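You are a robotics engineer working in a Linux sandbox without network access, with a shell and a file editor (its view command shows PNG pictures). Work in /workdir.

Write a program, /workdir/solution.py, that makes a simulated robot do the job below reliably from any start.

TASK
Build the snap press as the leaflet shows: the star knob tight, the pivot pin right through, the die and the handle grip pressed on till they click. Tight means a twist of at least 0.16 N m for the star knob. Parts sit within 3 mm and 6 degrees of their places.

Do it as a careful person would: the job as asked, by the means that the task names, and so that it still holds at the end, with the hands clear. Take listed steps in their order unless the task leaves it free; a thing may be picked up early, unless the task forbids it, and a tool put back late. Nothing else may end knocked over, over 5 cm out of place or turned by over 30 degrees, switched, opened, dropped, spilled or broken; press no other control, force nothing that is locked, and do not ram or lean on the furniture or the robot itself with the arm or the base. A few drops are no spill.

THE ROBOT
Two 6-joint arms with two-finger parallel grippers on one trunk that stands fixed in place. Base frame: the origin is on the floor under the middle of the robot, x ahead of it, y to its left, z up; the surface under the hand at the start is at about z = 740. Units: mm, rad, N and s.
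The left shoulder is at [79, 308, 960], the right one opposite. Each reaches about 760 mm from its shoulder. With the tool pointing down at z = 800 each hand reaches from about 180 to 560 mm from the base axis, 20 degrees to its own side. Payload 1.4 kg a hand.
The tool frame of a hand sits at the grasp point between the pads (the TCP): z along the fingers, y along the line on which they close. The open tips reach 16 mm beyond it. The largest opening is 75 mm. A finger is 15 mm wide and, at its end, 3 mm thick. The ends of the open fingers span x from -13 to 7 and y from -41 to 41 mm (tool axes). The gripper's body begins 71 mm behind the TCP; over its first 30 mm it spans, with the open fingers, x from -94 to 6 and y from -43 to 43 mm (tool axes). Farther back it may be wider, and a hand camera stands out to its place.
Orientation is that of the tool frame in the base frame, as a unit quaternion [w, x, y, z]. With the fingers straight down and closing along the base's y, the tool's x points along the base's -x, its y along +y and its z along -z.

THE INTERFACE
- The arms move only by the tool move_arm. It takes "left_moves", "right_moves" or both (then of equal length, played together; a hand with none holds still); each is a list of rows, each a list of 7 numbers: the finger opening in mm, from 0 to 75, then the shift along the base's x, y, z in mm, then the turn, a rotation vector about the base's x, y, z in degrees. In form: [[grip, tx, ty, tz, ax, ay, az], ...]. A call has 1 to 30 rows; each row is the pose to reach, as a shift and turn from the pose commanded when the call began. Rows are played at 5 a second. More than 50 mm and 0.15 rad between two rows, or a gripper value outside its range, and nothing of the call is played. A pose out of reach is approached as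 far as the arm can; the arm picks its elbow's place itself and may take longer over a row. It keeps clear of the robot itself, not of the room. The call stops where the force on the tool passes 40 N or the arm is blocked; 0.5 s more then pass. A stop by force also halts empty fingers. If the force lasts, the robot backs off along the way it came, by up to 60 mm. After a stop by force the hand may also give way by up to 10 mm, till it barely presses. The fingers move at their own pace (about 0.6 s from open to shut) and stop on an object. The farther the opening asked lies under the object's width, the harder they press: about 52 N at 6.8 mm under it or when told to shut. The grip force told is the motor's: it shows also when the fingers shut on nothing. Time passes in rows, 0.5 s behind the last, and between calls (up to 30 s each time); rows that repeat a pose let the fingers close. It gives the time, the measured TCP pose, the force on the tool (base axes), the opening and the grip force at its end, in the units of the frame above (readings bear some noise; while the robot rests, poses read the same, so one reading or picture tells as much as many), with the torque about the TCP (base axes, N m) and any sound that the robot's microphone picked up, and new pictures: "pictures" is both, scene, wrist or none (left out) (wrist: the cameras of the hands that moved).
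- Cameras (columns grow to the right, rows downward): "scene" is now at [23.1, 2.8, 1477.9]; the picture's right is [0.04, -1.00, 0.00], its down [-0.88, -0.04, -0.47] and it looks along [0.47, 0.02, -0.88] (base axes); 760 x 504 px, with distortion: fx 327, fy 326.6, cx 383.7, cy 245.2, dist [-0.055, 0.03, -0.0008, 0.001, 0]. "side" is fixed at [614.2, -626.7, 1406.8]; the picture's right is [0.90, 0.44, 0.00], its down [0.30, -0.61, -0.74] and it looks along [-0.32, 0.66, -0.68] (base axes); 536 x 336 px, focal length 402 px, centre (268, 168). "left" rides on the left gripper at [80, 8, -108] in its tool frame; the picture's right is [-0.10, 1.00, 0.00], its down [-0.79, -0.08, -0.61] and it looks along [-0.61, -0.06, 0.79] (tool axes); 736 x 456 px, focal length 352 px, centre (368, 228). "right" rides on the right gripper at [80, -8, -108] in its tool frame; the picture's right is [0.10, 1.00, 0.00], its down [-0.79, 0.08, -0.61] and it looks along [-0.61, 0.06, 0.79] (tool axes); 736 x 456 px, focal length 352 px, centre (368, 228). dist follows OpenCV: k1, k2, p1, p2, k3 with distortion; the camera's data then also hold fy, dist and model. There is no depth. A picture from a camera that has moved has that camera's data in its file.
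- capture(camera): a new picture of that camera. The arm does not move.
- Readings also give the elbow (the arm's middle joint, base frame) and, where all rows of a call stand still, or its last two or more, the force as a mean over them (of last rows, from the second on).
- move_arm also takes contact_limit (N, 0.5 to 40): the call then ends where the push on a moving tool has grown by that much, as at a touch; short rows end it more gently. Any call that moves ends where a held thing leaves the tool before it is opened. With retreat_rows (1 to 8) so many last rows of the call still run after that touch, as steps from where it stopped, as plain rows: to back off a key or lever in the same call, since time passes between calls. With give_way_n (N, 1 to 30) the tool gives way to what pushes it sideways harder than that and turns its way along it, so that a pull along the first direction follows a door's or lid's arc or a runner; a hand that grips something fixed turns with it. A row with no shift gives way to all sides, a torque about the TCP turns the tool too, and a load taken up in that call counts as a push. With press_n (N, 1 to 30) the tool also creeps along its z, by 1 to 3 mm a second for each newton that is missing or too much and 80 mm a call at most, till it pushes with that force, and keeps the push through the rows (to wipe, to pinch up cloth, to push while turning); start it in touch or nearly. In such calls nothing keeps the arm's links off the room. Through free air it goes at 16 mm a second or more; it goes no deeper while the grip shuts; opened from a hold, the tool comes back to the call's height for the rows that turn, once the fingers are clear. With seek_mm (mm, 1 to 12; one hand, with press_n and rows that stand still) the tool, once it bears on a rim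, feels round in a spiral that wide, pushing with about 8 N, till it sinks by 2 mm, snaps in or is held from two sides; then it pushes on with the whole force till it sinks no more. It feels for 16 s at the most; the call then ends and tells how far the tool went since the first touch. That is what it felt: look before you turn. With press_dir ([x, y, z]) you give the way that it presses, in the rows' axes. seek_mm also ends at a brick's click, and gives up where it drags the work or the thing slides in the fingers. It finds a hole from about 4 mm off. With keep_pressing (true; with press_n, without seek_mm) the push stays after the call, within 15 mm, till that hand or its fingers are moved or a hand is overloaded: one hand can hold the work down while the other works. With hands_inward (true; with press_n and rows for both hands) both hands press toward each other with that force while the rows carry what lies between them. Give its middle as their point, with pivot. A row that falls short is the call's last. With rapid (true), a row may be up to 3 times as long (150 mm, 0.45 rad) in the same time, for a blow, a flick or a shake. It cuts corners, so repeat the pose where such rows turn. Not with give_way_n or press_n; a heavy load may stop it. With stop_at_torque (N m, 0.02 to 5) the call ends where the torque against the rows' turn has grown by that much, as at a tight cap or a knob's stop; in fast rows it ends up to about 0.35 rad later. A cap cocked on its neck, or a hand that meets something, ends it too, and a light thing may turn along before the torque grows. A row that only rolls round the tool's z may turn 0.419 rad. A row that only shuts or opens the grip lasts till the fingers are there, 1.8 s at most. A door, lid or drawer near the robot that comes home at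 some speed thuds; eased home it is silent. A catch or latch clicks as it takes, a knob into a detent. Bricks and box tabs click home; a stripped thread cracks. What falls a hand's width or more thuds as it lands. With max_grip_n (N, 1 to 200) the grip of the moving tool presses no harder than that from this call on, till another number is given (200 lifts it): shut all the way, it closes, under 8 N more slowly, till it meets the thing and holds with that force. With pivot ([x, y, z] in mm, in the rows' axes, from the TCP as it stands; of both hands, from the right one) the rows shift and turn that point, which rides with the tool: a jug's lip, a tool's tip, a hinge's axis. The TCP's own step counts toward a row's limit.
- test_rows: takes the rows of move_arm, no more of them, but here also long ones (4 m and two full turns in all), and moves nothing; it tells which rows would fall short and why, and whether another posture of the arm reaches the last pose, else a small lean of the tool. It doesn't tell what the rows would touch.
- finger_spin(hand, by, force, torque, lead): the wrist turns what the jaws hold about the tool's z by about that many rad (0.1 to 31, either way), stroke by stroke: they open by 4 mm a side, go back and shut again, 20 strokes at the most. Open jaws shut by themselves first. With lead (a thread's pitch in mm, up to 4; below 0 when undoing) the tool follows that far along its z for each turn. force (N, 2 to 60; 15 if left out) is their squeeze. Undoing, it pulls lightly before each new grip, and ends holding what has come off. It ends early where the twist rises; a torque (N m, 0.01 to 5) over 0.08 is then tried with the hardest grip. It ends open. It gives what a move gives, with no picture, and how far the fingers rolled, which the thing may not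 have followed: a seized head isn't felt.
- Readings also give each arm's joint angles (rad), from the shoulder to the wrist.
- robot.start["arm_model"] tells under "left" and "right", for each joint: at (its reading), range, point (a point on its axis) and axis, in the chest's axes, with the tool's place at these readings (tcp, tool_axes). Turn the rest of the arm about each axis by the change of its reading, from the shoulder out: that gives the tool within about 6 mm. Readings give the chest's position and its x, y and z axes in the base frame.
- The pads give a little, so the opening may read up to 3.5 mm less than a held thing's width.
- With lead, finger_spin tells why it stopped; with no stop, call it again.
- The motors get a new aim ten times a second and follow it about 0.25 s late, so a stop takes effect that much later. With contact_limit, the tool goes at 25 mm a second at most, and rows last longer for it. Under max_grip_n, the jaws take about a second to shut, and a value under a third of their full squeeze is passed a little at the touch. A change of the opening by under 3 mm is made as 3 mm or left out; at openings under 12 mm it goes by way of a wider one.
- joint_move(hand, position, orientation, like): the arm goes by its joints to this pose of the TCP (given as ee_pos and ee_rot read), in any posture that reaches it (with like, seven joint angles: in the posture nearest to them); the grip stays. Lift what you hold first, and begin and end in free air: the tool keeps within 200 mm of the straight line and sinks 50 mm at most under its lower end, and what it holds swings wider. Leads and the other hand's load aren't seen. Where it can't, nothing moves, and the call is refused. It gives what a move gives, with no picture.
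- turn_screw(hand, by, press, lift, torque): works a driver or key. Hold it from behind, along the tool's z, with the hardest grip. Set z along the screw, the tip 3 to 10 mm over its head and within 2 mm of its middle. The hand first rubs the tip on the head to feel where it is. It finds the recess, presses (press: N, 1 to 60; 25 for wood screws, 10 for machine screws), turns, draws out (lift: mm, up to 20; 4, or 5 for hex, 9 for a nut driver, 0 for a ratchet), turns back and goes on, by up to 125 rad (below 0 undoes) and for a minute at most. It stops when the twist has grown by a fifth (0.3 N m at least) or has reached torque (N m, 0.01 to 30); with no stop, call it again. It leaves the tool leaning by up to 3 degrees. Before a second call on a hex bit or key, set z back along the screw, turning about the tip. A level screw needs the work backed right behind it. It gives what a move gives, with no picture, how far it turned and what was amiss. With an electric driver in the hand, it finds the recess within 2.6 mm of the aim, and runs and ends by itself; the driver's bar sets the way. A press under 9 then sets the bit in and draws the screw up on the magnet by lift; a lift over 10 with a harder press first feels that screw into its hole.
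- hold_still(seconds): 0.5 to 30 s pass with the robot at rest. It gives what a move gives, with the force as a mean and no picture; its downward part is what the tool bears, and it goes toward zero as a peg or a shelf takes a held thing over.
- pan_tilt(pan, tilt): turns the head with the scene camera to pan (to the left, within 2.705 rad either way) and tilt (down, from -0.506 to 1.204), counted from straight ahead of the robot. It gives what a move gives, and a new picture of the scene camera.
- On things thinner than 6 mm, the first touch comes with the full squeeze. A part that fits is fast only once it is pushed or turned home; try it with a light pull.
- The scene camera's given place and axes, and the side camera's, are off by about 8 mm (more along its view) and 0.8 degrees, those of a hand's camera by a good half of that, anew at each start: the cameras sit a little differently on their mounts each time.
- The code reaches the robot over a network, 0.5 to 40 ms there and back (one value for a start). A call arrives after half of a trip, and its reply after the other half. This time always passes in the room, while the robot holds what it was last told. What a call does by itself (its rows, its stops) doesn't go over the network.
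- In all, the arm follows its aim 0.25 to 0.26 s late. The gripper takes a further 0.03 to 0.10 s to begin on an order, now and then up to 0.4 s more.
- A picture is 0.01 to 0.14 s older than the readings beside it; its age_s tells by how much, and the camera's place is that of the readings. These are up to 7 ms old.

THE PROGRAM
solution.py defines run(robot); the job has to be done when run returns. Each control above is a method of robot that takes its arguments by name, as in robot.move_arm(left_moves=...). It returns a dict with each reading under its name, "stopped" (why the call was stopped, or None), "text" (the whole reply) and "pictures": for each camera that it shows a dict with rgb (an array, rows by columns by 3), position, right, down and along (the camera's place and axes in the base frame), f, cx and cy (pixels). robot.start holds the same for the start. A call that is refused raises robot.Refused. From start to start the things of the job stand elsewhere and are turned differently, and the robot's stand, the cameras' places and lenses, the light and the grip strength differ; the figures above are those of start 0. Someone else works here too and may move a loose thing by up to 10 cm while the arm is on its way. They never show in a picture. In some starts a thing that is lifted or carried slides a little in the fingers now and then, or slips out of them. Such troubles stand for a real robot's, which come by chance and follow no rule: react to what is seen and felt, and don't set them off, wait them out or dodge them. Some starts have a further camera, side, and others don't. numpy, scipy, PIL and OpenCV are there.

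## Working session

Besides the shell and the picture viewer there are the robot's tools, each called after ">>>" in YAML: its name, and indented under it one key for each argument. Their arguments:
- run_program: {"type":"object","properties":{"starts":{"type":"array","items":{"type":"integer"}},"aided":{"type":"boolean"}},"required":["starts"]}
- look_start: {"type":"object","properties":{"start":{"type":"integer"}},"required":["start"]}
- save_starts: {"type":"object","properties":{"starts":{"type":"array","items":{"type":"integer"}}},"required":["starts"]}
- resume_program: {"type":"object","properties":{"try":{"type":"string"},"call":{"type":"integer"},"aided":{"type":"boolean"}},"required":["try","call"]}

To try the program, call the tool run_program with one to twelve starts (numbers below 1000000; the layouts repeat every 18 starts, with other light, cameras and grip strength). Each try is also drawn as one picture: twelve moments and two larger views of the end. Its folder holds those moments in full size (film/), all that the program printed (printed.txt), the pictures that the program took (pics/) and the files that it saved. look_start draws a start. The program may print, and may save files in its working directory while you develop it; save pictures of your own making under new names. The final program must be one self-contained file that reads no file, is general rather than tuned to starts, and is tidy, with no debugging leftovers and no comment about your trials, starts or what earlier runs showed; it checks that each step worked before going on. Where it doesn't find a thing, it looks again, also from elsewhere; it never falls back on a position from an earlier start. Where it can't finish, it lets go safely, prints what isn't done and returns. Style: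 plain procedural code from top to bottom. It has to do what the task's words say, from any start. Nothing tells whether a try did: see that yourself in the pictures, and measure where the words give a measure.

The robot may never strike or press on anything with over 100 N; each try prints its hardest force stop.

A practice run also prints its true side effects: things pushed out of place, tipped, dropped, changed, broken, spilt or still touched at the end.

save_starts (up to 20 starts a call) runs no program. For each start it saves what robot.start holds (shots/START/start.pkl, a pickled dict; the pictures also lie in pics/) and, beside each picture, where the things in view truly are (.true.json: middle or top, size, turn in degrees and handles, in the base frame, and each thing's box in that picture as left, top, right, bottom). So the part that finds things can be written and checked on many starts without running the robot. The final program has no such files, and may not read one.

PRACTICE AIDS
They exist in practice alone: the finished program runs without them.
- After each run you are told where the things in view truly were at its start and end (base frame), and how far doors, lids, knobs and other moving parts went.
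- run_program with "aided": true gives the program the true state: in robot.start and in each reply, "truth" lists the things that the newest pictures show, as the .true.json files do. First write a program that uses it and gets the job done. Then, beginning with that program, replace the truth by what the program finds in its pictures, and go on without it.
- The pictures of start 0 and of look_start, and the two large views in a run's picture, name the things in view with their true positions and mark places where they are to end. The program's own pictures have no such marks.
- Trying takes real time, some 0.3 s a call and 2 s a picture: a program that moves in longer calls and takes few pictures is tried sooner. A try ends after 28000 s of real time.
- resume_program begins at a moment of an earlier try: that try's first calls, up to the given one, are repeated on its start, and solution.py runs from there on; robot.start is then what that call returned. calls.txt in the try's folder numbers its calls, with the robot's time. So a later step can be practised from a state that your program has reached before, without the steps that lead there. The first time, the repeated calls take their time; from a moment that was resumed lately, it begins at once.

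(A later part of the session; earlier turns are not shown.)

```bash
cd /workdir && cat src/d_arm.py src/e_plan.py
```

```text
# ------------------------------------------------------------------ the arms' geometry

SIDE = {'left': 1, 'right': -1}
OTHER = {'left': 'right', 'right': 'left'}
DOWN = ry(180)
LINKS = [(2, shift(0, 0, 0)), (1, shift(20, 0, 0)), (1, shift(0, 0, 264)),
         (1, shift(245, 0, 60)), (0, shift(0, 0, -74)), (2, shift(0, 0, 0))]
UPPER, FORE, CROOK = 264, math.hypot(245, 60), math.atan2(245, 60)
FLANGE = shift(-44, 0, -166.3) @ DOWN
LOW = np.array([-2.5, -1.536, -1.536, -3.107, -1.536, -2.059])
HIGH = np.array([2.5, 2.059, 1.483, -.035, 1.536, 2.059])
MIDDLE = np.array([0, .3, .1, -.6, 0, 0])
MASSES = [(1, (0, 0, 132), 1.2), (2, (122, 0, 30), .9), (3, (0, 0, 0), .4), (4, (0, 0, 0), .35),
          (6, (-44, 0, -90), .7)]

# What is calibrated for each arm, and how far off each figure may be at first.
FOOT, TOOL, OFFSET, SCALE, SAG, SLACK = (slice(k, k + 6) for k in range(0, 36, 6))
DOUBT = np.r_[[20] * 3, [.02] * 3, [6] * 3, [.015] * 3, [.045] * 6, [.008] * 6,
              [1e-5, .002, .004, .005, .005, 1e-5], [.0015] * 6]
USUAL = np.zeros(36)
USUAL[SAG] = 0, .001, .004, .005, .005, 0


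def chain(q):
    """Frames of the six links and the tool, seen from the arm's foot."""
    q = np.asarray(q, float)
    T, frames = np.eye(4), []
    for k, (axis, link) in enumerate(LINKS):
        T = T @ link @ spin(axis, q[..., k])
        frames.append(T)
    return np.stack(frames + [T @ FLANGE], -3)


def unchain(T):
    """Joint angles for tool poses seen from the arm's foot, and their room to the limits."""
    wrist = (T @ inv(FLANGE))[..., :3, 3]
    yaw = np.arctan2(wrist[..., 1], wrist[..., 0])
    M = spin(2, -yaw) @ T @ DOWN
    pitch = np.arctan2(M[..., 0, 2], M[..., 2, 2])
    x = np.hypot(wrist[..., 0], wrist[..., 1]) + 74 * np.sin(pitch) - 20
    z = wrist[..., 2] + 74 * np.cos(pitch)
    span = np.hypot(x, z)
    bend = np.arccos(np.clip((span ** 2 - UPPER ** 2 - FORE ** 2) / (2 * UPPER * FORE), -1, 1))
    shoulder = np.arctan2(x, z) - np.arctan2(FORE * np.sin(bend), UPPER + FORE * np.cos(bend))
    elbow = bend - CROOK
    q = np.stack([yaw, shoulder, elbow, pitch - shoulder - elbow,
                  -np.arcsin(np.clip(M[..., 1, 2], -1, 1)), np.arctan2(M[..., 1, 0], M[..., 1, 1])], -1)
    return q, np.minimum(joint_room(q), (UPPER + FORE - span) / 100)


def joint_room(q):
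    return np.minimum(q - LOW, HIGH - q).min(-1)


def screws(frames):
    """How the tool shifts and turns for each joint's turn: six columns in the frames' axes."""
    axes = np.array([frames[k, :3, axis] for k, (axis, _) in enumerate(LINKS)])
    return np.c_[np.cross(axes, frames[6, :3, 3] - frames[:6, :3, 3]), axes].T


def weight_torques(q, load):
    """The torques in N m with which the arm's weight, and a load (its place in the tool and its mass), pull on the joints."""
    frames = chain(q)
    axes = screws(frames)[3:].T
    torque = np.zeros(6)
    for link, centre, mass in MASSES + [(6, load[:3], load[3])]:
        lever = apply(frames[link], centre) - frames[:6, :3, 3]
        torque += (np.arange(6) <= link) * np.sum(np.cross(lever, -UP * mass * .00981) * axes, 1)
    return torque


def error_terms(q, way, load):
    """What each joint's offset, scale, sag and slack are multiplied by."""
    return np.array([np.ones(6), q - MIDDLE, weight_torques(q, load), way])


def joint_error(arm, q, way=np.zeros(6), load=NO_LOAD):
    """How far the joints truly stand from their readings q."""
    return np.sum(arm['model'][OFFSET.start:].reshape(4, 6) * error_terms(q, way, load), 0)


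def foot(arm):
    return state['site'] @ arm['foot'] @ step(arm['model'][FOOT])


def frames_at(arm, q):
    """Link and tool frames in the work frame, for true joint angles."""
    frames = foot(arm) @ chain(q)
    frames[..., 6, :, :] = frames[..., 6, :, :] @ step(arm['model'][TOOL])
    return frames


def tool_at(arm, q):
    return frames_at(arm, q)[..., 6, :, :]


def joints_for(arm, T):
    """True joint angles for tool poses in the work frame, and their room to the limits."""
    q, room = unchain(inv(foot(arm)) @ T @ inv(step(arm['model'][TOOL])))
    read = q - arm['model'][OFFSET]
    span = np.sqrt(UPPER ** 2 + FORE ** 2 + 2 * UPPER * FORE * np.cos(read[..., 2] + CROOK))
    return q, np.minimum(np.minimum(room, joint_room(read)), (UPPER + FORE - span) / 100)


def read_joints(reply, hand):
    """A hand's joint readings in the convention of chain(), sharpened by its position reading."""
    s, r = SIDE[hand], reply[hand + '_joint angles']
    q = np.array([-s * r[0], r[1], r[3] - math.pi / 2, r[4] - math.pi / 2, s * (r[5] - math.pi / 2), s * r[6]])
    frames = shift(60, 300 * s, 960) @ chain(q)
    J = screws(frames)[:3]
    miss = reply[hand + '_ee_pos'] - frames[6, :3, 3]
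    return q + J.T @ np.linalg.solve(J @ J.T + np.eye(3) * 300 ** 2, miss)


# ------------------------------------------------------------------ keeping clear

def block(x0, x1, y0, y1, z0, z1):
    return build(solid(slab(x0, x1, y0, y1, z0, z1), 'none'))


def finger_balls():
    """Balls that fill the finger on the +y side, for a closed hand."""
    balls = []
    for z in (13.2, 8, 2, -5, -13, -23, -35, -48, -70):
        front, back, outer = (np.interp(-z, -FINGER[:, 0], FINGER[:, k]) for k in (1, 2, 3))
        r = max(outer / 2, 1.6)
        count = min(4, int((front - back) / 7) + 2)
        balls += [(x, r, z, r) for x in np.linspace(back + r, front + 1 - r, count)]
    return np.array(balls)


FINGER_BALLS = finger_balls()
HAND_BALLS = np.array([(x, y, -80, 17) for x in (-81, -56, -31, -7) for y in (-34, -11, 11, 34)]
                      + [(-44, 0, z, 34) for z in (-110, -135, -160)] + [(-85, 0, -105, 22)]
                      + [(x, 0, -128, 11) for x in (0, 20, 40, 60)] + [(87, 0, -118, 26)], float)
LINK_BALLS = {3: [(0, 0, 0, 46), (0, 0, -74, 40), (62, 0, -70, 44)],
              2: [(x, 0, 60, 46) for x in (0, 60, 120, 180)],
              1: [(0, 0, z, 50) for z in (264, 210, 140, 70, 0)]}
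STAND = block(-300, 100, -300, 300, -130, -65)
POLE = block(-90, 30, -50, 50, 890, 1600)
FAR = 40.


def balls_at(arm, q, opening, held=None):
    """Centres and radii of the balls that stand for an arm, for rows of joint angles (and of openings)."""
    frames = frames_at(arm, np.atleast_2d(q))
    groups = [(6, FINGER_BALLS), (6, FINGER_BALLS * [1, -1, 1, 1]), (6, HAND_BALLS)]
    if held:
        skin = apply(held['T'], MODELS[held['name']]['skin'])
        groups.append((6, np.c_[skin, np.zeros(len(skin))]))
    groups += [(link, np.array(balls, float)) for link, balls in LINK_BALLS.items()]
    centres = [placed(frames[:, link], balls[:, :3]) for link, balls in groups]
    apart = frames[:, None, 6, :3, 1] * np.reshape(opening, (-1, 1, 1)) / 2
    centres[:2] = centres[0] + apart, centres[1] - apart
    return np.concatenate(centres, 1), np.concatenate([balls[:, 3] for _, balls in groups])


def distance_to(world, points, radii=0.):
    """How far balls are from the nearest solid of the world, up to FAR."""
    flat, radii = points.reshape(-1, 3), np.broadcast_to(radii, points.shape[:-1]).ravel()
    best, reach = np.full(len(flat), FAR), radii + FAR
    for model, T in world:
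        corners = apply(T, model['V'])
        low, high = corners.min(0), corners.max(0)
        near = np.nonzero(flat[:, 2] < high[2] + reach)[0]
        for k in (1, 0):
            near = near[np.abs(flat[near, k] - (low[k] + high[k]) / 2) < (high[k] - low[k]) / 2 + reach[near]]
        local = apply(inv(T), flat[near])
        for solid_ in model['solids']:
            corner = solid_['corner']
            x, y, z = (np.abs(local - solid_['middle'])[:, solid_['order']] - solid_['half'] + [corner, corner, 0]).T
            side = np.hypot(np.maximum(x, 0), np.maximum(y, 0)) + np.minimum(np.maximum(x, y), 0) - corner
            away = np.hypot(np.maximum(side, 0), np.maximum(z, 0)) + np.minimum(np.maximum(side, z), 0)
            best[near] = np.minimum(best[near], away - radii[near])
    return best.reshape(points.shape[:-1])


def surroundings(*without):
    """Everything that an arm must not touch, as models with their poses; a lost part counts where it was last seen."""
    things = [(MODELS[name], T) for name, T in {**state['last_seen'], **state['things']}.items() if name not in without]
    robot = [(STAND, foot(arm)) for arm in state['arms'].values()] + [(POLE, state['site'])]
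    return things + robot + list(state['fixtures'].values())


def clearance(arm, q, world, opening=None, held=None, alone=False, beside=None):
    """The least gap between an arm and the world, itself and (unless alone) the other arm."""
    centres, radii = balls_at(arm, q, arm['opening'] if opening is None else opening, held)
    least = distance_to(world, centres[:, :-3], radii[:-3]).min(1)
    hand = np.nonzero(radii > 10)[0][:-sum(map(len, LINK_BALLS.values()))]
    pairs = [(hand, centres[:, -3:], radii[-3:] - 15)]
    if not alone:
        other = partner_of(arm)
        theirs, sizes = balls_at(other, other['q'] if beside is None else beside, other['width'])
        near = (sizes > 4) & (norm(theirs[0, :, None] - centres[:, -11]).min(1) < 400)
        pairs.append((np.nonzero(radii > 4)[0], theirs[:, near], sizes[near] + 15))
    for mine, theirs, sizes in pairs:
        if len(sizes):
            a = centres[:, mine]
            square = np.sum(a * a, -1)[..., None] + np.sum(theirs ** 2, -1)[:, None] - 2 * a @ np.swapaxes(theirs, 1, 2)
            least = np.minimum(least, (np.sqrt(np.maximum(square, 0)) - radii[mine, None] - sizes).min((1, 2)))
    return least


LEVERAGE = np.array([600, 600, 450, 260, 190, 130])


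def travel(a, b):
    """About how far any point of an arm goes between two sets of joint angles."""
    return norm((a - b) * LEVERAGE)


def find_path(arm, goal, world, margin):
    """Joint angles that lead clear of everything from where the arm is to goal, or None."""
    ends = np.array([arm['q'], goal])
    centres, radii = balls_at(arm, ends, arm['opening'], arm['held'])
    touched = [distance_to([item], centres[:, :-3], radii[:-3]).min() < 1 for item in world]
    groups = [[item for item, t in zip(world, touched) if not t]] + [[item] for item, t in zip(world, touched) if t]

    def gaps(q):
        """The gaps to the world: first to most of it, then to each thing that is touched at an end of the way."""
        return np.array([clearance(arm, q, group, held=arm['held'], alone=k > 0) for k, group in enumerate(groups)])
    end_gaps = gaps(ends).T[..., None]

    def free(a, b):
        q = np.linspace(a, b, int(travel(a, b) / 12) + 2)
        wanted = np.min([g - 1.5 + .12 * travel(q, e) for e, g in zip(ends, end_gaps)], 0)
        return np.all(gaps(q) >= np.minimum(wanted, margin))
    if free(*ends):
        return list(ends)
    nodes = [ends]
    for T in tool_at(arm, ends):
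        inward = unit((foot(arm)[:3, 3] - T[:3, 3]) * [1, 1, 0])
        q, room = joints_for(arm, np.array([pose(None, UP * up + inward * back) @ T for up, back in
                                            zip(*grid([30, 70, 120, 180, 240], [0, 40, 100]))]))
        nodes.append(q[room > .02])
    nodes.append(np.linspace(*ends, 7)[rng.integers(0, 7, 90)] + rng.normal(0, .3, (90, 6)) - [0, .25, 0, 0, 0, 0])
    nodes.append(np.linspace(*ends, 3)[rng.integers(0, 3, 20)] * [1, 0, 0, 0, 0, 1] + [0, -.1, -.1, -.3, 0, 0])
    extra = np.vstack(nodes[1:])
    extra = extra[joint_room(extra - arm['model'][OFFSET]) > .03]
    nodes = np.vstack([ends, extra[gaps(extra).min(0) > margin]])
    length = travel(nodes[:, None], nodes) + 60
    tried = set()
    for _ in range(150):
        cost, before = dijkstra(length, indices=0, return_predecessors=True)
        if cost[1] > 1e5:
            break
        route = [1]
        while route[0]:
            route.insert(0, before[route[0]])
        for a, b in zip(route, route[1:]):
            if (a, b) not in tried and not free(nodes[a], nodes[b]):
                length[a, b] = length[b, a] = 1e6
                break
            tried.add((a, b))
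        else:
            return list(nodes[route])
    return None
```

```bash
cd /workdir && cat src/f_move.py src/g_calib.py
```

```text
# ------------------------------------------------------------------ moving

STIFFNESS = np.array([80, 80, 80, 10, 10, 10.])


class Setback(Exception):
    """Something did not go as planned; the step may be tried again."""


def partner_of(arm):
    return state['arms'][OTHER[arm['hand']]]


def take_readings(reply):
    """Notes where both arms are after a call, and whether something has clicked."""
    state['clicked'] |= any(line.startswith('heard') and ('snap' in line or 'click' in line)
                            for line in reply.get('text', '').splitlines())
    for hand, arm in state['arms'].items():
        read = read_joints(reply, hand)
        arm['way'] = np.clip(arm['way'] + (read - arm.get('read', read)) / .004, -1, 1)
        arm['read'], arm['width'] = read, float(reply[hand + '_grip_width'])
        arm['force'] = state['site'][:3, :3] @ reply[hand + '_contact_force']
        arm['moment'] = state['site'][:3, :3] @ reply[hand + '_moment']
        place_arm(arm)


def place_arm(arm):
    arm['q'] = arm['read'] + joint_error(arm, arm['read'], arm['way'], arm['load'])
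    arm['T'] = tool_at(arm, arm['q'])
    if arm['held']:
        state['things'][arm['held']['name']] = arm['T'] @ arm['held']['T']


def droop(arm, q):
    """How far the soft joints give under the weight of what the hand holds."""
    return (weight_torques(q, arm['load']) - weight_torques(q, NO_LOAD)) / STIFFNESS


def aim_for(arm, q):
    """What the joints have to be told, to stand truly at q."""
    return q - joint_error(arm, q - arm['model'][OFFSET], load=arm['load']) - droop(arm, q)


def rows_for(arm, aims, opening):
    start = arm['foot'] @ chain(arm['aim'])[6]
    return [np.r_[opening, T[:3, 3] - start[:3, 3], np.degrees(rotvec(T[:3, :3] @ start[:3, :3].T))].tolist()
            for T in arm['foot'] @ chain(aims)[:, 6]]


def play(arm, aims, other_aim=None, **options):
    """Commands joint readings, one after the other, while the other arm may go to an aim of its own."""
    other = partner_of(arm)
    for first in range(0, len(aims), 30):
        parts = [(arm, np.array(aims[first:first + 30]))]
        if other_aim is not None:
            parts.append((other, np.linspace(other['aim'], other_aim, len(parts[0][1]) + 1)[1:]))
        moves = {each['hand'] + '_moves': rows_for(each, part, each['opening']) for each, part in parts}
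        reply = state['robot'].move_arm(**moves, **options)
        take_readings(reply)
        fell_short = reply['stopped'] or 'out of reach' in reply['text']
        for each, part in parts:
            each['aim'] = each['read'] if fell_short else part[-1]
        trace(arm, moves, reply)  #DBG
        if arm['held'] and arm['width'] < arm['held']['width'] - 6:
            name = arm['held']['name']
            arm.update(held=None, load=NO_LOAD)
            lose(name, fall=300)
            raise Setback('the %s has slipped from the fingers' % name)
        if fell_short:
            break
    return reply


def rows_between(a, b, pace):
    """Joint angles from a to b, near enough to each other for one row each."""
    T = chain(np.linspace(a, b, 21))[:, 6]
    moved = norm(np.diff(T[:, :3, 3], axis=0)).max() * 20
    turned = norm(rotvec(T[1:, :3, :3] @ np.swapaxes(T[:-1, :3, :3], 1, 2))).max() * 20
    return list(np.linspace(a, b, int(max(moved / pace, turned / min(.135, pace / 150))) + 2)[1:])


def move_to(arm, q, margin=15, **options):
    """Takes an arm through free air to the true joint angles q."""
    world = surroundings(arm['held'] and arm['held']['name'])
    path = find_path(arm, q, world, margin) or find_path(arm, q, world, margin / 2)
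    if path is None:
        raise Setback('no free way for the %s arm' % arm['hand'])
    corners, aims = [arm['aim']] + [aim_for(arm, q) for q in path[1:]], []
    for a, b in zip(corners, corners[1:]):
        rows = rows_between(a, b, 30 if arm['held'] else 42)
        aims += [(a + rows[0]) / 2] + rows[:-1] + [(b + ([a] + rows)[-2]) / 2, b]
    reply = play(arm, aims + aims[-1:], **options)
    if reply['stopped']:
        raise Setback('the %s arm was stopped: %s' % (arm['hand'], reply['stopped']))
    return reply


def commanded(arm):
    """The pose that the tool has been told to take."""
    q = arm['q']
    for _ in range(3):
        q = q + arm['aim'] - aim_for(arm, q)
    return tool_at(arm, q)


def follow(arm, poses, **options):
    """Commands the tool through poses, one row each."""
    q, room = joints_for(arm, np.array(poses))
    if room.min() < -.02:
        raise Setback('the %s arm does not reach far enough' % arm['hand'])
    return play(arm, [aim_for(arm, angles) for angles in q], **options)


def glide(arm, T, pace=10, **options):
    """Commands the tool along a straight line to pose T."""
    start = commanded(arm)
    way = gap(start, T)
    rows = int(max(norm(way[:3]) / pace, norm(way[3:]) / .1)) + 1
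    return follow(arm, [start @ step(way * k / rows) for k in range(1, rows + 1)], **options)


def settle(arm, T, within=1.):
    """Makes up for what the soft joints leave between the tool and pose T; gives up where it bears on something."""
    for _ in range(5):
        miss = gap(arm['T'], T)
        if norm(miss[:3]) < within and norm(miss[3:]) < within * .01:
            return
        glide(arm, commanded(arm) @ step(.8 * miss))
        if norm(gap(arm['T'], commanded(arm))[:3]) > 13:
            note('bears', arm['hand'], six(gap(T, arm['T'])), arm['force'])  #DBG
            glide(arm, arm['T'])
            return


def approach(arm, T, within):
    """Takes the tool straight to pose T, and makes sure that nothing has held it up."""
    if norm(gap(arm['T'], T)[:3]) > 4:
        glide(arm, commanded(arm) @ inv(arm['T']) @ T)
    settle(arm, T, within)
    if norm(gap(arm['T'], T)[:3]) > 6:
        raise Setback('something is in the way of the %s hand' % arm['hand'])


def set_opening(arm, opening, **options):
    arm['opening'] = float(opening)
    return play(arm, [arm['aim']] * 2, **options)


def attempt(action, *arguments):
    """Does a step and tells whether it worked."""
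    try:
        action(*arguments)
        return True
    except (Setback, state['robot'].Refused) as setback:
        print('Setback:', setback)
        note('SETBACK', setback, keep('setback'))  #DBG
        return False


def park(arm):
    """Takes an arm out of the way; if the other arm hems it in, that one goes first."""
    def withdraw(which):
        q = np.array([.75 * SIDE[which['hand']], -.2, .25, -.25, 0, 0])
        if travel(which['q'], q) > 60:
            move_to(which, q)
    if not attempt(withdraw, arm):
        withdraw(partner_of(arm))
        withdraw(arm)


def ready_fingers(arm, opening, **options):
    """Sets empty fingers to an opening; the arm is parked first if they would touch something where they are."""
    openings = np.linspace(arm['opening'], opening, 6)
    if opening != arm['opening'] and clearance(arm, [arm['q']] * 6, surroundings(), openings, alone=True).min() < 5:
        park(arm)
    set_opening(arm, opening, **options)


def pushing(arm, T, force, point):
    """What the joints have to be told, to push with a force at a point while the tool stands at pose T."""
    q = joints_for(arm, T)[0]
    frames = frames_at(arm, q)
    wrench = np.r_[force, np.cross(point - frames[6, :3, 3], force)] / 1000
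    return aim_for(arm, q) + screws(frames).T @ wrench / STIFFNESS


def bear(arm, poses, force, point, **options):
    """Commands the tool through poses while it pushes with a force at a point."""
    aims = [arm['aim']]
    for T in poses:
        aims += rows_between(aims[-1], pushing(arm, T, force, point), 20)
    return play(arm, aims[1:], **options)


# ------------------------------------------------------------------ calibrating the arms on the press

POSTURE_SLACK = spread(.4, .1)
RIGID = spread(.05, .02)


def nominal_mount(hand):
    s = SIDE[hand]
    along, right = unit([-.61, -.06 * s, .79]), np.array([-.0985 * s, .995, 0])
    right = unit(right - along * (along @ right))
    return pose(np.array([right, np.cross(along, right), along]).T, (80, 8 * s, -108))


def new_view(rgb, f, centre, **more):
    return dict(rgb=rgb, f=float(f), centre=np.array(centre, float) - .5, **more)


def arms_as_balls(*hands):
    return [balls_at(arm, arm['q'], arm['opening']) for arm in map(state['arms'].get, hands)]


def take_view(arm):
    """A picture of a hand's camera, with all that is needed to tell where it was taken."""
    picture, other = state['robot'].capture(camera=arm['hand'])['pictures'][arm['hand']], partner_of(arm)
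    return new_view(picture['rgb'], picture['f'], (picture['cx'], picture['cy']), hand=arm['hand'],
                    read=arm['read'], way=arm['way'], load=arm['load'], width=min(arm['width'], 75),
                    arms=arms_as_balls(other['hand']), partner=(round(other['width']), other['T']))


def camera_of(view):
    """A view's camera pose by its arm's calibration, and how that pose depends on the calibration."""
    arm = state['arms'][view['hand']]
    terms = error_terms(view['read'], view['way'], view['load'])
    frames = chain(view['read'] + np.sum(arm['model'][OFFSET.start:].reshape(4, 6) * terms, 0))
    eye = step(arm['model'][TOOL]) @ arm['mount']
    to_tool = adjoint(inv(eye)) @ adjoint(pose(frames[6, :3, :3].T))
    by_joint = to_tool @ screws(frames)
    J = np.hstack([adjoint(inv(frames[6] @ eye)), adjoint(inv(arm['mount']))] + [by_joint * row for row in terms])
    return foot(arm) @ frames[6] @ eye, J


def camera_doubt(view):
    J = camera_of(view)[1]
    return J @ state['arms'][view['hand']]['doubt'] @ J.T + POSTURE_SLACK


def fingers_in(view, camera):
    """The hand's own fingers as a thing that stands in its picture."""
    return fingers(round(view['width'])), camera @ inv(state['arms'][view['hand']]['mount'])


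def world_shot(view, *without, slack=POSTURE_SLACK * 2, camera=None):
    """A view made ready for fitting a thing in the work frame."""
    others = [(MODELS[name], T) for name, T in state['things'].items() if name not in without]
    if 'hand' not in view:
        return shot(view, view['camera'], spread(2, .25), others)
    camera = camera_of(view)[0] if camera is None else camera
    width, T = view['partner']
    return shot(view, camera, slack, others + [fingers_in(view, camera), (fingers(width), T)])


def find_mount(arm, views):
    """Finds where the camera sits on the hand from the fingers in its pictures."""
    nominal = nominal_mount(arm['hand'])
    carry = adjoint(nominal)
    doubt = carry @ spread(5, .4) @ carry.T
    shots = [shot(view, nominal, RIGID) for view in views]
    tries = [fit(fingers(75), shift(0, y, z), doubt, shots[:2], WIDE, np.eye(4)) for y in (-5, 0, 5) for z in (-5, 0, 5)]
    found = fit(fingers(75), max(tries, key=lambda t: t['score'])['T'], doubt, shots, NEAR, np.eye(4))
    note('mount', arm['hand'], found['score'], gap(nominal, inv(found['T']) @ nominal))  #DBG
    arm['mount'] = inv(found['T']) @ nominal


def sight_press(view):
    """Measures a view's camera pose on the press, and notes it for the calibration if it is sound."""
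    picture, doubt = world_shot(view, 'base', 'board', slack=RIGID), camera_doubt(view)
    camera = inv(picture['look'])
    unsure = math.sqrt(np.trace(doubt[3:5, 3:5]) + np.trace(doubt[:2, :2]) / 250 ** 2)
    starts = [np.eye(4)]
    if unsure > .025:
        turns = grid(*[np.arange(-3, 4) * .055] * 2)
        starts = [camera @ step([0, 0, 0, a, b, 0]) @ picture['look']
                  for a, b in zip(*turns) if math.hypot(a, b) < 2.5 * unsure]
    doubt = adjoint(camera) @ doubt @ adjoint(camera).T * 2
    rounds = WIDE if unsure > .008 else NEAR
    tries = [fit(MODELS['press'], T, doubt, [picture], rounds[:2], np.eye(4)) for T in starts]
    found = fit(MODELS['press'], max(tries, key=merit)['T'], doubt, [picture], FINE, np.eye(4))
    note('sight', view['hand'], round(unsure / DEG, 2), round(found['score'], 2), found['count'])  #DBG
    if found['score'] < .4 or found['count'] < (150 if unsure > .025 else 40):
        return False
    seen = found['each'][0]
    carry = adjoint(inv(seen['T']))
    H, g = carry.T @ seen['H'] @ carry, -carry.T @ seen['g']
    share = np.linalg.inv(np.eye(6) + H @ POSTURE_SLACK)
    view['sighting'] = inv(picture['look'] @ found['T']), share @ H, share @ g
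    return True


def merit(found):
    return found['score'] * found['count'] ** .25


def calibrate(arm):
    """Fits an arm's errors to all its sightings of the press; those that disagree count less."""
    for turn in range(4):
        H = np.diag(DOUBT ** -2.)
        g = H @ (USUAL - arm['model'])
        for view in arm['sightings']:
            (camera, J), (seen, A, b) = camera_of(view), view['sighting']
            b = b - A @ gap(seen, camera)
            view['misfit'] = b @ np.linalg.solve(A + np.linalg.inv(spread(50, 10)), b)
            weight = 1 / (1 + view['misfit'] / 25) if turn else 1
            H, g = H + weight * J.T @ A @ J, g + weight * J.T @ b
        arm['doubt'] = np.linalg.inv(H)
        arm['model'] = arm['model'] + arm['doubt'] @ g
    place_arm(arm)


def learn_from(view):
    """Improves the arm's calibration with a new view, if the press shows in it."""
    if sight_press(view):
        arm = state['arms'][view['hand']]
        arm['sightings'].append({key: view[key] for key in ('hand', 'read', 'way', 'load', 'sighting')})
        calibrate(arm)
    return view
```

```bash
cd /workdir && cat src/j_grasp.py src/k_hold.py src/k_room.py
```

```text
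# ------------------------------------------------------------------ choosing grasps

# Faces to hold a part by: a frame whose y is the line of closing, the width there, and the x and z ranges.
HOLDS = {
    'die': [(np.eye(4), 22, (0, 0), (14, 21))],
    'head': [(shift(0, 62, 0), 28, (-12, 12), (40, 80)), (rz(90), 30, (52, 72), (40, 82)), (rz(90), 38, (25, 95), (8, 24))],
    'knob': [(np.eye(4), 31, (0, 0), (12, 19))],
    'spring': [(np.eye(4), 28, (0, 0), (6, 13))],
    'ram': [(np.eye(4), 29, (0, 0), (83, 87)), (np.eye(4), 16.2, (0, 0), (62, 76))],
    'lever': [(rz(90), 11.4, (22, 54), (-2, 8)), (rx(90), 24, (0, 0), (-54, -24))] * 2
             + [(LENGTHWISE @ rz(a), 10.9, (0, 0), (82, 98)) for a in range(0, 180, 20)],
    'pin': [(np.eye(4), 15, (0, 0), (41, 48))],
    'grip': [(np.eye(4), 23, (0, 0), (4, 85)), (np.eye(4), 23, (0, 0), (85, 93))],
}
# For each part, in the order of fitting: what takes it, its place there, how far it goes in from the first touch,
# how far short of its place the fingers are to let go of it, how far short and aside it may then seem, and their push in N.
SEATS = {
    'die': dict(on='base', T=shift(0, 40, 18.3), entry=11, short=3, within=6.5, aside=4, push=4),
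    'head': dict(on='base', T=shift(0, -60, 85), entry=28, short=0, within=3.5, aside=4, push=4),
    'knob': dict(on='base', T=shift(0, -60, 115), entry=15, short=7.5, within=10.5, aside=4, push=3),
    'spring': dict(on='head', T=shift(0, 100, 30), entry=4, short=0, within=2, aside=3, push=1.5),
    'ram': dict(on='head', T=shift(0, 100, -30), entry=64, short=2, within=8, aside=5, push=6),
    'lever': dict(on='head', T=shift(0, 62, 73), entry=26, short=.5, within=3, aside=3.5, push=1),
    'pin': dict(on='head', T=shift(21.5, 62, 73) @ ry(-90), entry=36.5, short=12, within=16, aside=4, push=3),
    'grip': dict(on='lever', T=shift(0, 75.6, 0) @ LENGTHWISE, entry=44, short=0, within=25, aside=10, push=3),
}
HOLDERS = {name: [PARTS[name]['cradle']] for name in ('die', 'ram', 'pin')}      # cradles that a part may be put into
PAD = np.array([(x, 0, z) for x, z in zip(*grid(np.arange(-12, 4, 1.5), np.arange(-5, 12.6, 1.5))) if x > .7 * z - 13])
WIDER = 16


@functools.lru_cache(None)
def grasps_of(name):
    """Ways to hold a part: tool poses in its frame, their widths, and how sure a hold each gives."""
    part, found, mirror = [(MODELS[name], np.eye(4))], [], np.array([[[1, 1, 1]], [[1, -1, 1]]])
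    n = 700 if PARTS[name]['round'] else 6000 // len(HOLDS[name])
    for frame, width, across, along in HOLDS[name]:
        G = ry(rng.uniform(0, 360, n)) @ rz(rng.choice([0, 180], n))
        on_pad = np.c_[rng.uniform(-3, 1, n), np.zeros(n), rng.uniform(0, 11.5, n)]
        G[:, :3, 3] = np.c_[rng.uniform(*across, n), np.zeros(n), rng.uniform(*along, n)]
        G[:, :3, 3] -= (G[:, :3, :3] @ on_pad[..., None])[..., 0]
        G = rz(rng.uniform(0, 15, n) * PARTS[name]['round']) @ frame @ G
        fingers_ = ((FINGER_BALLS[:, :3] + [0, width / 2, 0]) * mirror).reshape(-1, 3)
        free = np.min([distance_to(part, placed(G @ shift(0, 0, back), fingers_), np.tile(FINGER_BALLS[:, 3], 2)).min(1)
                       for back in (2, -12, -30)], 0) > -.8
        G = G[free & (distance_to(part, placed(G, HAND_BALLS[:, :3]), HAND_BALLS[:, 3]).min(1) > 8)]
        touch = np.all([distance_to(part, placed(G, pad)) < .3 for pad in (PAD + [0, width / 2, 0]) * mirror], 0)
        share = touch / np.maximum(touch.sum(1, keepdims=True), 1)
        centre = share @ PAD
        extent = np.sum(share * norm(PAD - centre[:, None]), 1)
        overhang = norm((placed(inv(G), np.array([LOADS[name][:3]]))[:, 0] - centre) * [1, 0, 1])
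        sure = ramp(extent, 1.5, 4.5) * ramp(centre[:, 2], 12.5, 8) / (1 + overhang * LOADS[name][3] / (extent + .1) / 3)
        found.append((G[sure > .25], np.full(np.sum(sure > .25), float(width)), sure[sure > .25]))
    return [np.concatenate(column) for column in zip(*found)]


def distrust(name, failed):
    """Makes the grasps that are like a failed one less likely to be chosen."""
    G, _, sure = grasps_of(name)
    sure *= .4 + .6 * ramp(norm(G[:, :3, 3] - failed[:3, 3]) / 12 + angle_between(G[:, :3, 2], failed[:3, 2]) / 30, .5, 1)


def turns_of(name):
    return rz(np.arange(0, 360, 15)) if PARTS[name]['round'] else np.eye(4)[None]


def seat_of(name):
    return state['things'][SEATS[name]['on']] @ SEATS[name]['T']


def seat_for(name, T):
    """A part's seat; for a round part, turned about its axis as the part at pose T is."""
    seat = seat_of(name)
    M = inv(seat) @ T
    return seat @ spin(2, math.atan2(M[1, 0] - M[0, 1], M[0, 0] + M[1, 1]) * PARTS[name]['round'])


def miss_of(name):
    """How a part stands off its seat."""
    return gap(seat_for(name, state['things'][name]), state['things'][name])


def way_in(name):
    """Poses that a part passes on its way into its seat."""
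    return [seat_of(name) @ shift(0, 0, height) for height in (SEATS[name]['short'], SEATS[name]['entry'] + 30)]


def way_up(T):
    return [T, shift(0, 0, 60) @ T]


def way_out(name):
    """Poses that a part passes when it is taken: straight up, or out along its seat's axis if it sits there."""
    T, miss = state['things'][name], miss_of(name)
    if norm(miss[:2]) < 7 and abs(miss[2]) < SEATS[name]['entry'] + 5 and norm(miss[3:]) < .3:
        return [T, T @ shift(0, 0, SEATS[name]['entry'] + 25 - miss[2])]
    return [T, shift(0, 0, 50) @ T]


def ease(arm, name, way, G, widths, graze=0):
    """How easily each grasp lets an arm take a part along a way and let go of it at that way's first pose.

    Gives a figure from 0 to 1 for each grasp, and the tool's pose at the best turn of a round part.
    As a last resort the hand may brush against things by up to graze mm.
    """
    T = turns_of(name)[:, None] @ G
    tools = np.array([P @ T for P in way] + [way[0] @ T @ shift(0, 0, -back) for back in (0, 15, 45)])
    opened = np.r_[np.zeros(len(way)), [WIDER] * 3][:, None]
    q, room = joints_for(arm, tools)
    room = room.min(0) * (np.ptp(q, axis=0).max(-1) < 1.8)
    lowest = placed(tools[0], HAND_BALLS[-1:, :3])[..., 0, 2] - HAND_BALLS[-1, 3]
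    score = (room > .04) * (.25 + .75 * ramp(room, .04, .35)) * (lowest > TABLE_Z) * (tools[0, ..., 2, 2] < .2)
    world, (turns, grasps) = surroundings(name), np.nonzero(score)
    for first in range(0, len(turns), 300):
        i, j = turns[first:first + 300], grasps[first:first + 300]
        gaps = clearance(arm, q[:, i, j].reshape(-1, 6), world, widths[j] + opened, alone=True).reshape(len(tools), -1).min(0)
        score[i, j] *= ramp(gaps, -graze, 2) ** (1 + graze / 2) * (.5 + .5 * ramp(gaps, 2, 4))
    return score.max(0), tools[0, score.argmax(0), np.arange(len(G))]


def spare_places(name, count, away_from=None):
    """Random poses in which a part can be put down on a free part of the board."""
    rests = [rest for rest in PARTS[name]['rests'] if name not in HOLDERS or rest[2, 2] < .1]
    T = rz(rng.uniform(0, 360, 40 * count)) @ np.array(rests)[rng.integers(0, len(rests), 40 * count)]
    T = T @ pose(None, -MODELS[name]['middle'])
    T[:, :2, 3] += rng.uniform((-175, -300), (60, 300), (len(T), 2))
    T[:, 2, 3] -= placed(T, MODELS[name]['V'])[..., 2].min(1)
    skin = placed(T, MODELS[name]['skin'])
    others = [(MODELS[other], P) for other, P in state['things'].items() if other != name]
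    free = (distance_to(others, skin).min(1) > 25) & (off_board(skin * 1.08).max(1) == 0)
    places = list(T[free]) if away_from is None else list(T[free & (norm(skin - away_from).min(1) > 150)])
    return places[:count] + HOLDERS.get(name, [])


def plan_carry(name, away_from=None):
    """The next carry that brings a part nearer its seat, or away from a point: the arm, the grasp, the tool's pose
    at the part, and where to put it down for another grasp (None where it goes straight to its seat)."""
    G, widths, sure = grasps_of(name)
    arms = list(state['arms'].values())

    def options(way, among=np.ones((2, len(G)), bool), graze=0):
        score, tools = np.zeros(among.shape), np.zeros(among.shape + (4, 4))
        for k, arm in enumerate(arms):
            if among[k].any():
                score[k, among[k]], tools[k, among[k]] = ease(arm, name, way, G[among[k]], widths[among[k]], graze)
        return score, tools
    (start, tools), goal = options(way_out(name), graze=3), options(way_in(name))[0]
    routes = [(start * goal * sure * (away_from is None), None)]
    if routes[0][0].max() < .12:
        wanted = np.zeros(start.shape, bool)
        for score in (start, goal):
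            wanted.flat[np.argsort(-score * sure * rng.uniform(.5, 1, score.shape), None)[:len(G) // 4]] = True
        places = spare_places(name, 25 if PARTS[name]['round'] else 120, away_from)
        there = np.array([options(way_up(T), wanted & (start + goal > 0))[0] for T in places])
        onward = (there * goal * sure).max((1, 2))
        if not (there * start).max((1, 2)) @ onward:
            there = np.array([options(way_up(T))[0] for T in places])
            onward = np.array([np.max(np.minimum((mine * there * sure).max((1, 2)), onward)) for mine in there]) / 10
        routes += [(np.minimum(start * mine * sure, further) / 3 + .01 * start * mine * sure * further, T)
                   for mine, further, T in zip(there, onward, places)]
    score, place = max(routes, key=lambda route: route[0].max())
    k, j = np.unravel_index(score.argmax(), score.shape)
    note('plan', name, arms[k]['hand'], 'direct' if place is None else place[:3, 3], 'score', score[k, j], 'start', start[k, j], 'goal', goal[k, j], 'sure', sure[j], 'w', widths[j], 'lean', angle_between(-UP, tools[k, j, :3, 2]), 'best', start.max(1), goal.max(1))  #DBG
    if not score[k, j]:
        raise Setback('no way to hold the ' + name)
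    return arms[k], G[j], widths[j], tools[k, j], place


# ------------------------------------------------------------------ picking up and putting down

SQUEEZE = {'spring': 15}


def hold_doubt(held, mm=1.5, degrees=2.5):
    """A covariance for a held part's pose: it can slide and turn between the pads, but hardly across them."""
    carry = adjoint(inv(held['grasp']))
    return carry @ spread((mm, .3, mm), (.7, degrees / (3 if held['name'] == 'spring' else 1), .7)) @ carry.T


def find_slid(held, tool, pictures):
    """Fits a held part wherever it may have slid or turned between the pads."""
    model, offsets, guesses = MODELS[held['name']], square(5, 1)[:, [0, 2, 1]] @ tool[:3, :3].T, []
    for x, z, a in zip(*grid([-10, 0, 10], [-10, 0, 10, 20], np.arange(-30, 31, 6))):
        T = tool @ shift(x, 0, z) @ ry(a) @ held['grasp']
        score = match(model, T, pictures, offsets)
        guesses.append((score.max() * (1 - abs(a) / 200), pose(None, offsets[score.argmax()]) @ T))
    guesses.sort(key=lambda guess: -guess[0])
    doubt = hold_doubt(held, 10, 10) + spread(.5, .3)
    return max([fit(model, T, doubt, pictures, prior=tool @ held['grasp']) for _, T in guesses[:12]], key=merit)


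def check_hold(arm):
    """Looks at the held part and notes if it has slid in the fingers. Gives the view."""
    held, view = arm['held'], take_view(arm)
    name, expected = held['name'], arm['T'] @ held['grasp']
    pictures = [world_shot(view, name, slack=RIGID)]
    found = max([fit(MODELS[name], T, hold_doubt(held), pictures, prior=expected) for T in (expected, state['things'][name])], key=merit)
    if found['score'] < (.8 if found['count'] > 60 else .5) * held['score']:
        slid = find_slid(held, arm['T'], pictures)
        note('slid?', found['score'], slid['score'], six(gap(arm['T'], slid['T'] @ inv(held['grasp']))))  #DBG
        if merit(slid) > 1.25 * merit(found):
            found = slid
            held['T'] = held['grasp'] = held['seen'] = inv(arm['T']) @ slid['T']
    before, held['seen'] = held['seen'], inv(arm['T']) @ found['T']
    moved = gap(inv(before), inv(held['seen']))
    if norm(moved[:3]) > 3.5 and found['score'] > .4:
        held['T'] = held['grasp'] = held['seen']
    held['score'] = max(found['score'], .45)
    place_arm(arm)
    note('hold', name, keep('hold', [view]), 'w', arm['width'], 'score', found['score'], found['count'], six(gap(arm['T'], found['T'] @ inv(held['grasp']))), 'F', arm['force'])  #DBG
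    return view


def pick(arm, name, G, width, T):
    """Takes a part with the tool at pose T, after a last look at it, and lifts it."""
    park(partner_of(arm))
    ready_fingers(arm, width + WIDER, max_grip_n=SQUEEZE.get(name, 200))
    move_to(arm, joints_for(arm, T @ shift(0, 0, -45))[0])
    view, P = learn_from(take_view(arm)), state['things'][name]
    mm = .7 if name == 'spring' else 2
    found = fit(MODELS[name], P, upright_doubt(name, P, (mm, mm, .5), (1, 1, 3)), [world_shot(view, name)])
    note('last look', name, keep('look', [view]), found['score'], found['count'], middle_of(name, found['T']) - middle_of(name, P))  #DBG
    try:
        if found['score'] < .27:
            raise Setback('the %s is not where it was' % name)
        state['things'][name], T = found['T'], found['T'] @ inv(P) @ T
        for back, within in ((22, 2), (5, 2), (0, 1)):
            approach(arm, T @ shift(0, 0, -back), within)
        set_opening(arm, 0)
        note('at grasp', six(gap(T, arm['T'])), arm['force'], arm['width'])  #DBG
        if not width - 5 < arm['width'] < width + 5:
            raise Setback('the fingers missed the ' + name)
    except Setback:
        if found['score'] > .4:
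            distrust(name, G)
        set_opening(arm, width + WIDER)
        glide(arm, T @ shift(0, 0, -55))
        lose(name)
        raise
    grasp = inv(G @ step(gap(T, arm['T']) * [1, 0, 1, 0, 1, 0]))
    arm.update(held=dict(name=name, T=grasp, grasp=grasp, seen=grasp, width=width, score=.55),
               load=np.r_[apply(grasp, LOADS[name][:3]), LOADS[name][3]])
    place_arm(arm)
    glide(arm, way_out(name)[1] @ inv(grasp))
    check_hold(arm)


def let_go(arm):
    """Opens the fingers and draws them back."""
    arm['load'] = NO_LOAD
    glide(arm, arm['T'])
    width, arm['held'] = arm['held']['width'], None
    set_opening(arm, width + WIDER)
    glide(arm, arm['T'] @ shift(0, 0, -45))


def best_turn(arm, way):
    """The pose at the start of a way, turned so that the arm reaches it best with the part as it is held."""
    held = arm['held']
    score, tools = ease(arm, held['name'], way, inv(held['T'])[None], np.array([held['width']]))
    return tools[0] @ held['T'], score[0]


def put_down(arm, place):
    """Sets the held part down: at a place if that can be done, else where the fingers least stand in the way."""
    name, lift = arm['held']['name'], 0
    place, score = (None, 0) if place is None else best_turn(arm, way_up(place))
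    for lift in () if score else (0, 5, 12, 25):
        options = [best_turn(arm, way_up(shift(0, 0, lift) @ T)) for T in spare_places(name, 150)]
        place, score = max(options, key=lambda option: option[1])
        if score:
            break
    if not score:
        raise Setback('there is no place to put the %s down' % name)
    note('put down', name, place[:3, 3], score, lift)  #DBG
    park(partner_of(arm))
    move_to(arm, joints_for(arm, way_up(place)[1] @ inv(arm['held']['T']))[0])
    learn_from(check_hold(arm))
    T, ground = place @ inv(arm['held']['seen']), pose(None, place[:3, 3])
    for height in (60, 46):
        approach(arm, shift(0, 0, height) @ T, 1.5)
    if feed(arm, ground, inv(ground) @ T, 33, 7, -12 - lift, 1.5) > 10:
        glide(arm, shift(0, 0, 60) @ T)
        raise Setback('something is in the way of the ' + name)
    note('down', six(gap(place, state['things'][name])), arm['force'])  #DBG
    place = shift(0, 0, -lift) @ place
    let_go(arm)
    state['things'][name] = place
    found = fit_resting(name, place, [world_shot(take_view(arm), name)])
    note('lies', found['worth'], six(gap(place, found['T'])))  #DBG
    state['things'][name] = found['T']
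    if found['worth'] < .3:
        lose(name)


# ------------------------------------------------------------------ parts that no hand can take

def within_reach(name, way):
    """How easily a part can be taken along a way, from 0 to 1."""
    G, widths, sure = grasps_of(name)
    return max(np.max(ease(arm, name, way, G, widths, graze=3)[0] * sure) for arm in state['arms'].values())


def plan_nudge(name, way):
    """An arm, and its tool's pose just behind a part, for pushing that along a way with closed fingers; or None."""
    T, n, options = state['things'][name], 6000, []
    centre, skin, ahead = apply(T, LOADS[name][:3]), apply(T, MODELS[name]['skin']), unit(way)
    for arm in state['arms'].values():
        tips = centre - ahead * (np.max((centre - skin) @ ahead) + rng.uniform(5, 25, (n, 1))) + rng.normal(0, 4, (n, 3))
        tips[:, 2] = skin[:, 2].min() + rng.uniform(5, 13, n)
        tools = facing(bearing(arm, centre) + rng.uniform(-60, 60, n), rng.uniform(0, 60, n)) @ rz(rng.uniform(-110, 110, n))
        tools[:, :3, 3] = tips - 14 * tools[:, :3, 2]
        q, room = joints_for(arm, np.array([tools, tools @ shift(0, 0, -40), pose(None, way) @ tools]))
        balls, radii = balls_at(arm, q[0], 0)
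        away = distance_to([(MODELS[name], T)], balls, radii)
        touch = balls[np.arange(n), away.argmin(1)] - centre
        fit_for_it = (np.abs(away.min(1) - 4.5) < 1.5) & (np.abs(np.cross(touch, ahead)[:, 2]) < 3)
        for k in np.nonzero(fit_for_it & (room.min(0) > .04) & (np.ptp(q, axis=0).max(1) < 1.8))[0]:
            if min(*clearance(arm, q[:, k], surroundings(name), 0, alone=True), *clearance(arm, q[1, k], surroundings(), 0, alone=True)) > 3:
                options.append((touch[k, 2] / 40 + tools[k, 2, 2], arm, tools[k]))
    return min(options, key=lambda option: option[0])[1:] if options else None


def nudge(name):
    """Pushes a part to where it can be taken, but no farther from the board."""
    T, skin = state['things'][name], apply(state['things'][name], MODELS[name]['skin'])
    ways = [length * rz(angle)[:3, 0] for angle, length in zip(*grid(np.arange(0, 360, 30), [35, 60]))]
    ways = [way for way in ways if off_board(middle_of(name, T) + way) < off_board(middle_of(name, T)) + 1
            and distance_to(surroundings(name), np.linspace(skin, skin + way, 8) + UP).min() > -1.5]
    gains = [max(within_reach(name, way_up(pose(None, way - 5 * unit(way)) @ T)) - .1, 0) / norm(way) ** .3 for way in ways]
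    for k in np.argsort(gains)[::-1]:
        plan = gains[k] and plan_nudge(name, ways[k])
        if plan:
            break
    else:
        raise Setback('no hand gets at the ' + name)
    arm, start = plan
    note('nudge', name, arm['hand'], ways[k], gains[k], start[:3, 2], start[:3, 3] - middle_of(name, T))  #DBG
    park(partner_of(arm))
    ready_fingers(arm, 0, max_grip_n=200)
    move_to(arm, joints_for(arm, start @ shift(0, 0, -40))[0])
    learn_from(take_view(arm))
    approach(arm, start @ shift(0, 0, -15), 2)
    try:
        for share in np.linspace(0, 1, 7):
            approach(arm, pose(None, share * ways[k]) @ start, 1.5)
    finally:
        state['things'][name] = pose(None, arm['T'][:3, 3] - start[:3, 3]) @ T
        glide(arm, shift(0, 0, 45) @ arm['T'])
        lose(name)


def make_room(name):
    """Makes a part easier to get at, by taking away a neighbour that is in the way or by nudging it."""
    things, here = state['things'], middle_of(name, state['things'][name])
    for other in [other for other in PARTS if other != name and other in things]:
        if norm(middle_of(other, things[other]) - here) < 200 and norm(miss_of(other)[:3]) > 20:
            T = things.pop(other)
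            freed = within_reach(name, way_out(name)) > .05
            things[other] = T
            if freed and within_reach(other, way_out(other)):
                arm, G, width, T, place = plan_carry(other, away_from=here)
                pick(arm, other, G, width, T)
                put_down(arm, place)
                return
    nudge(name)
```

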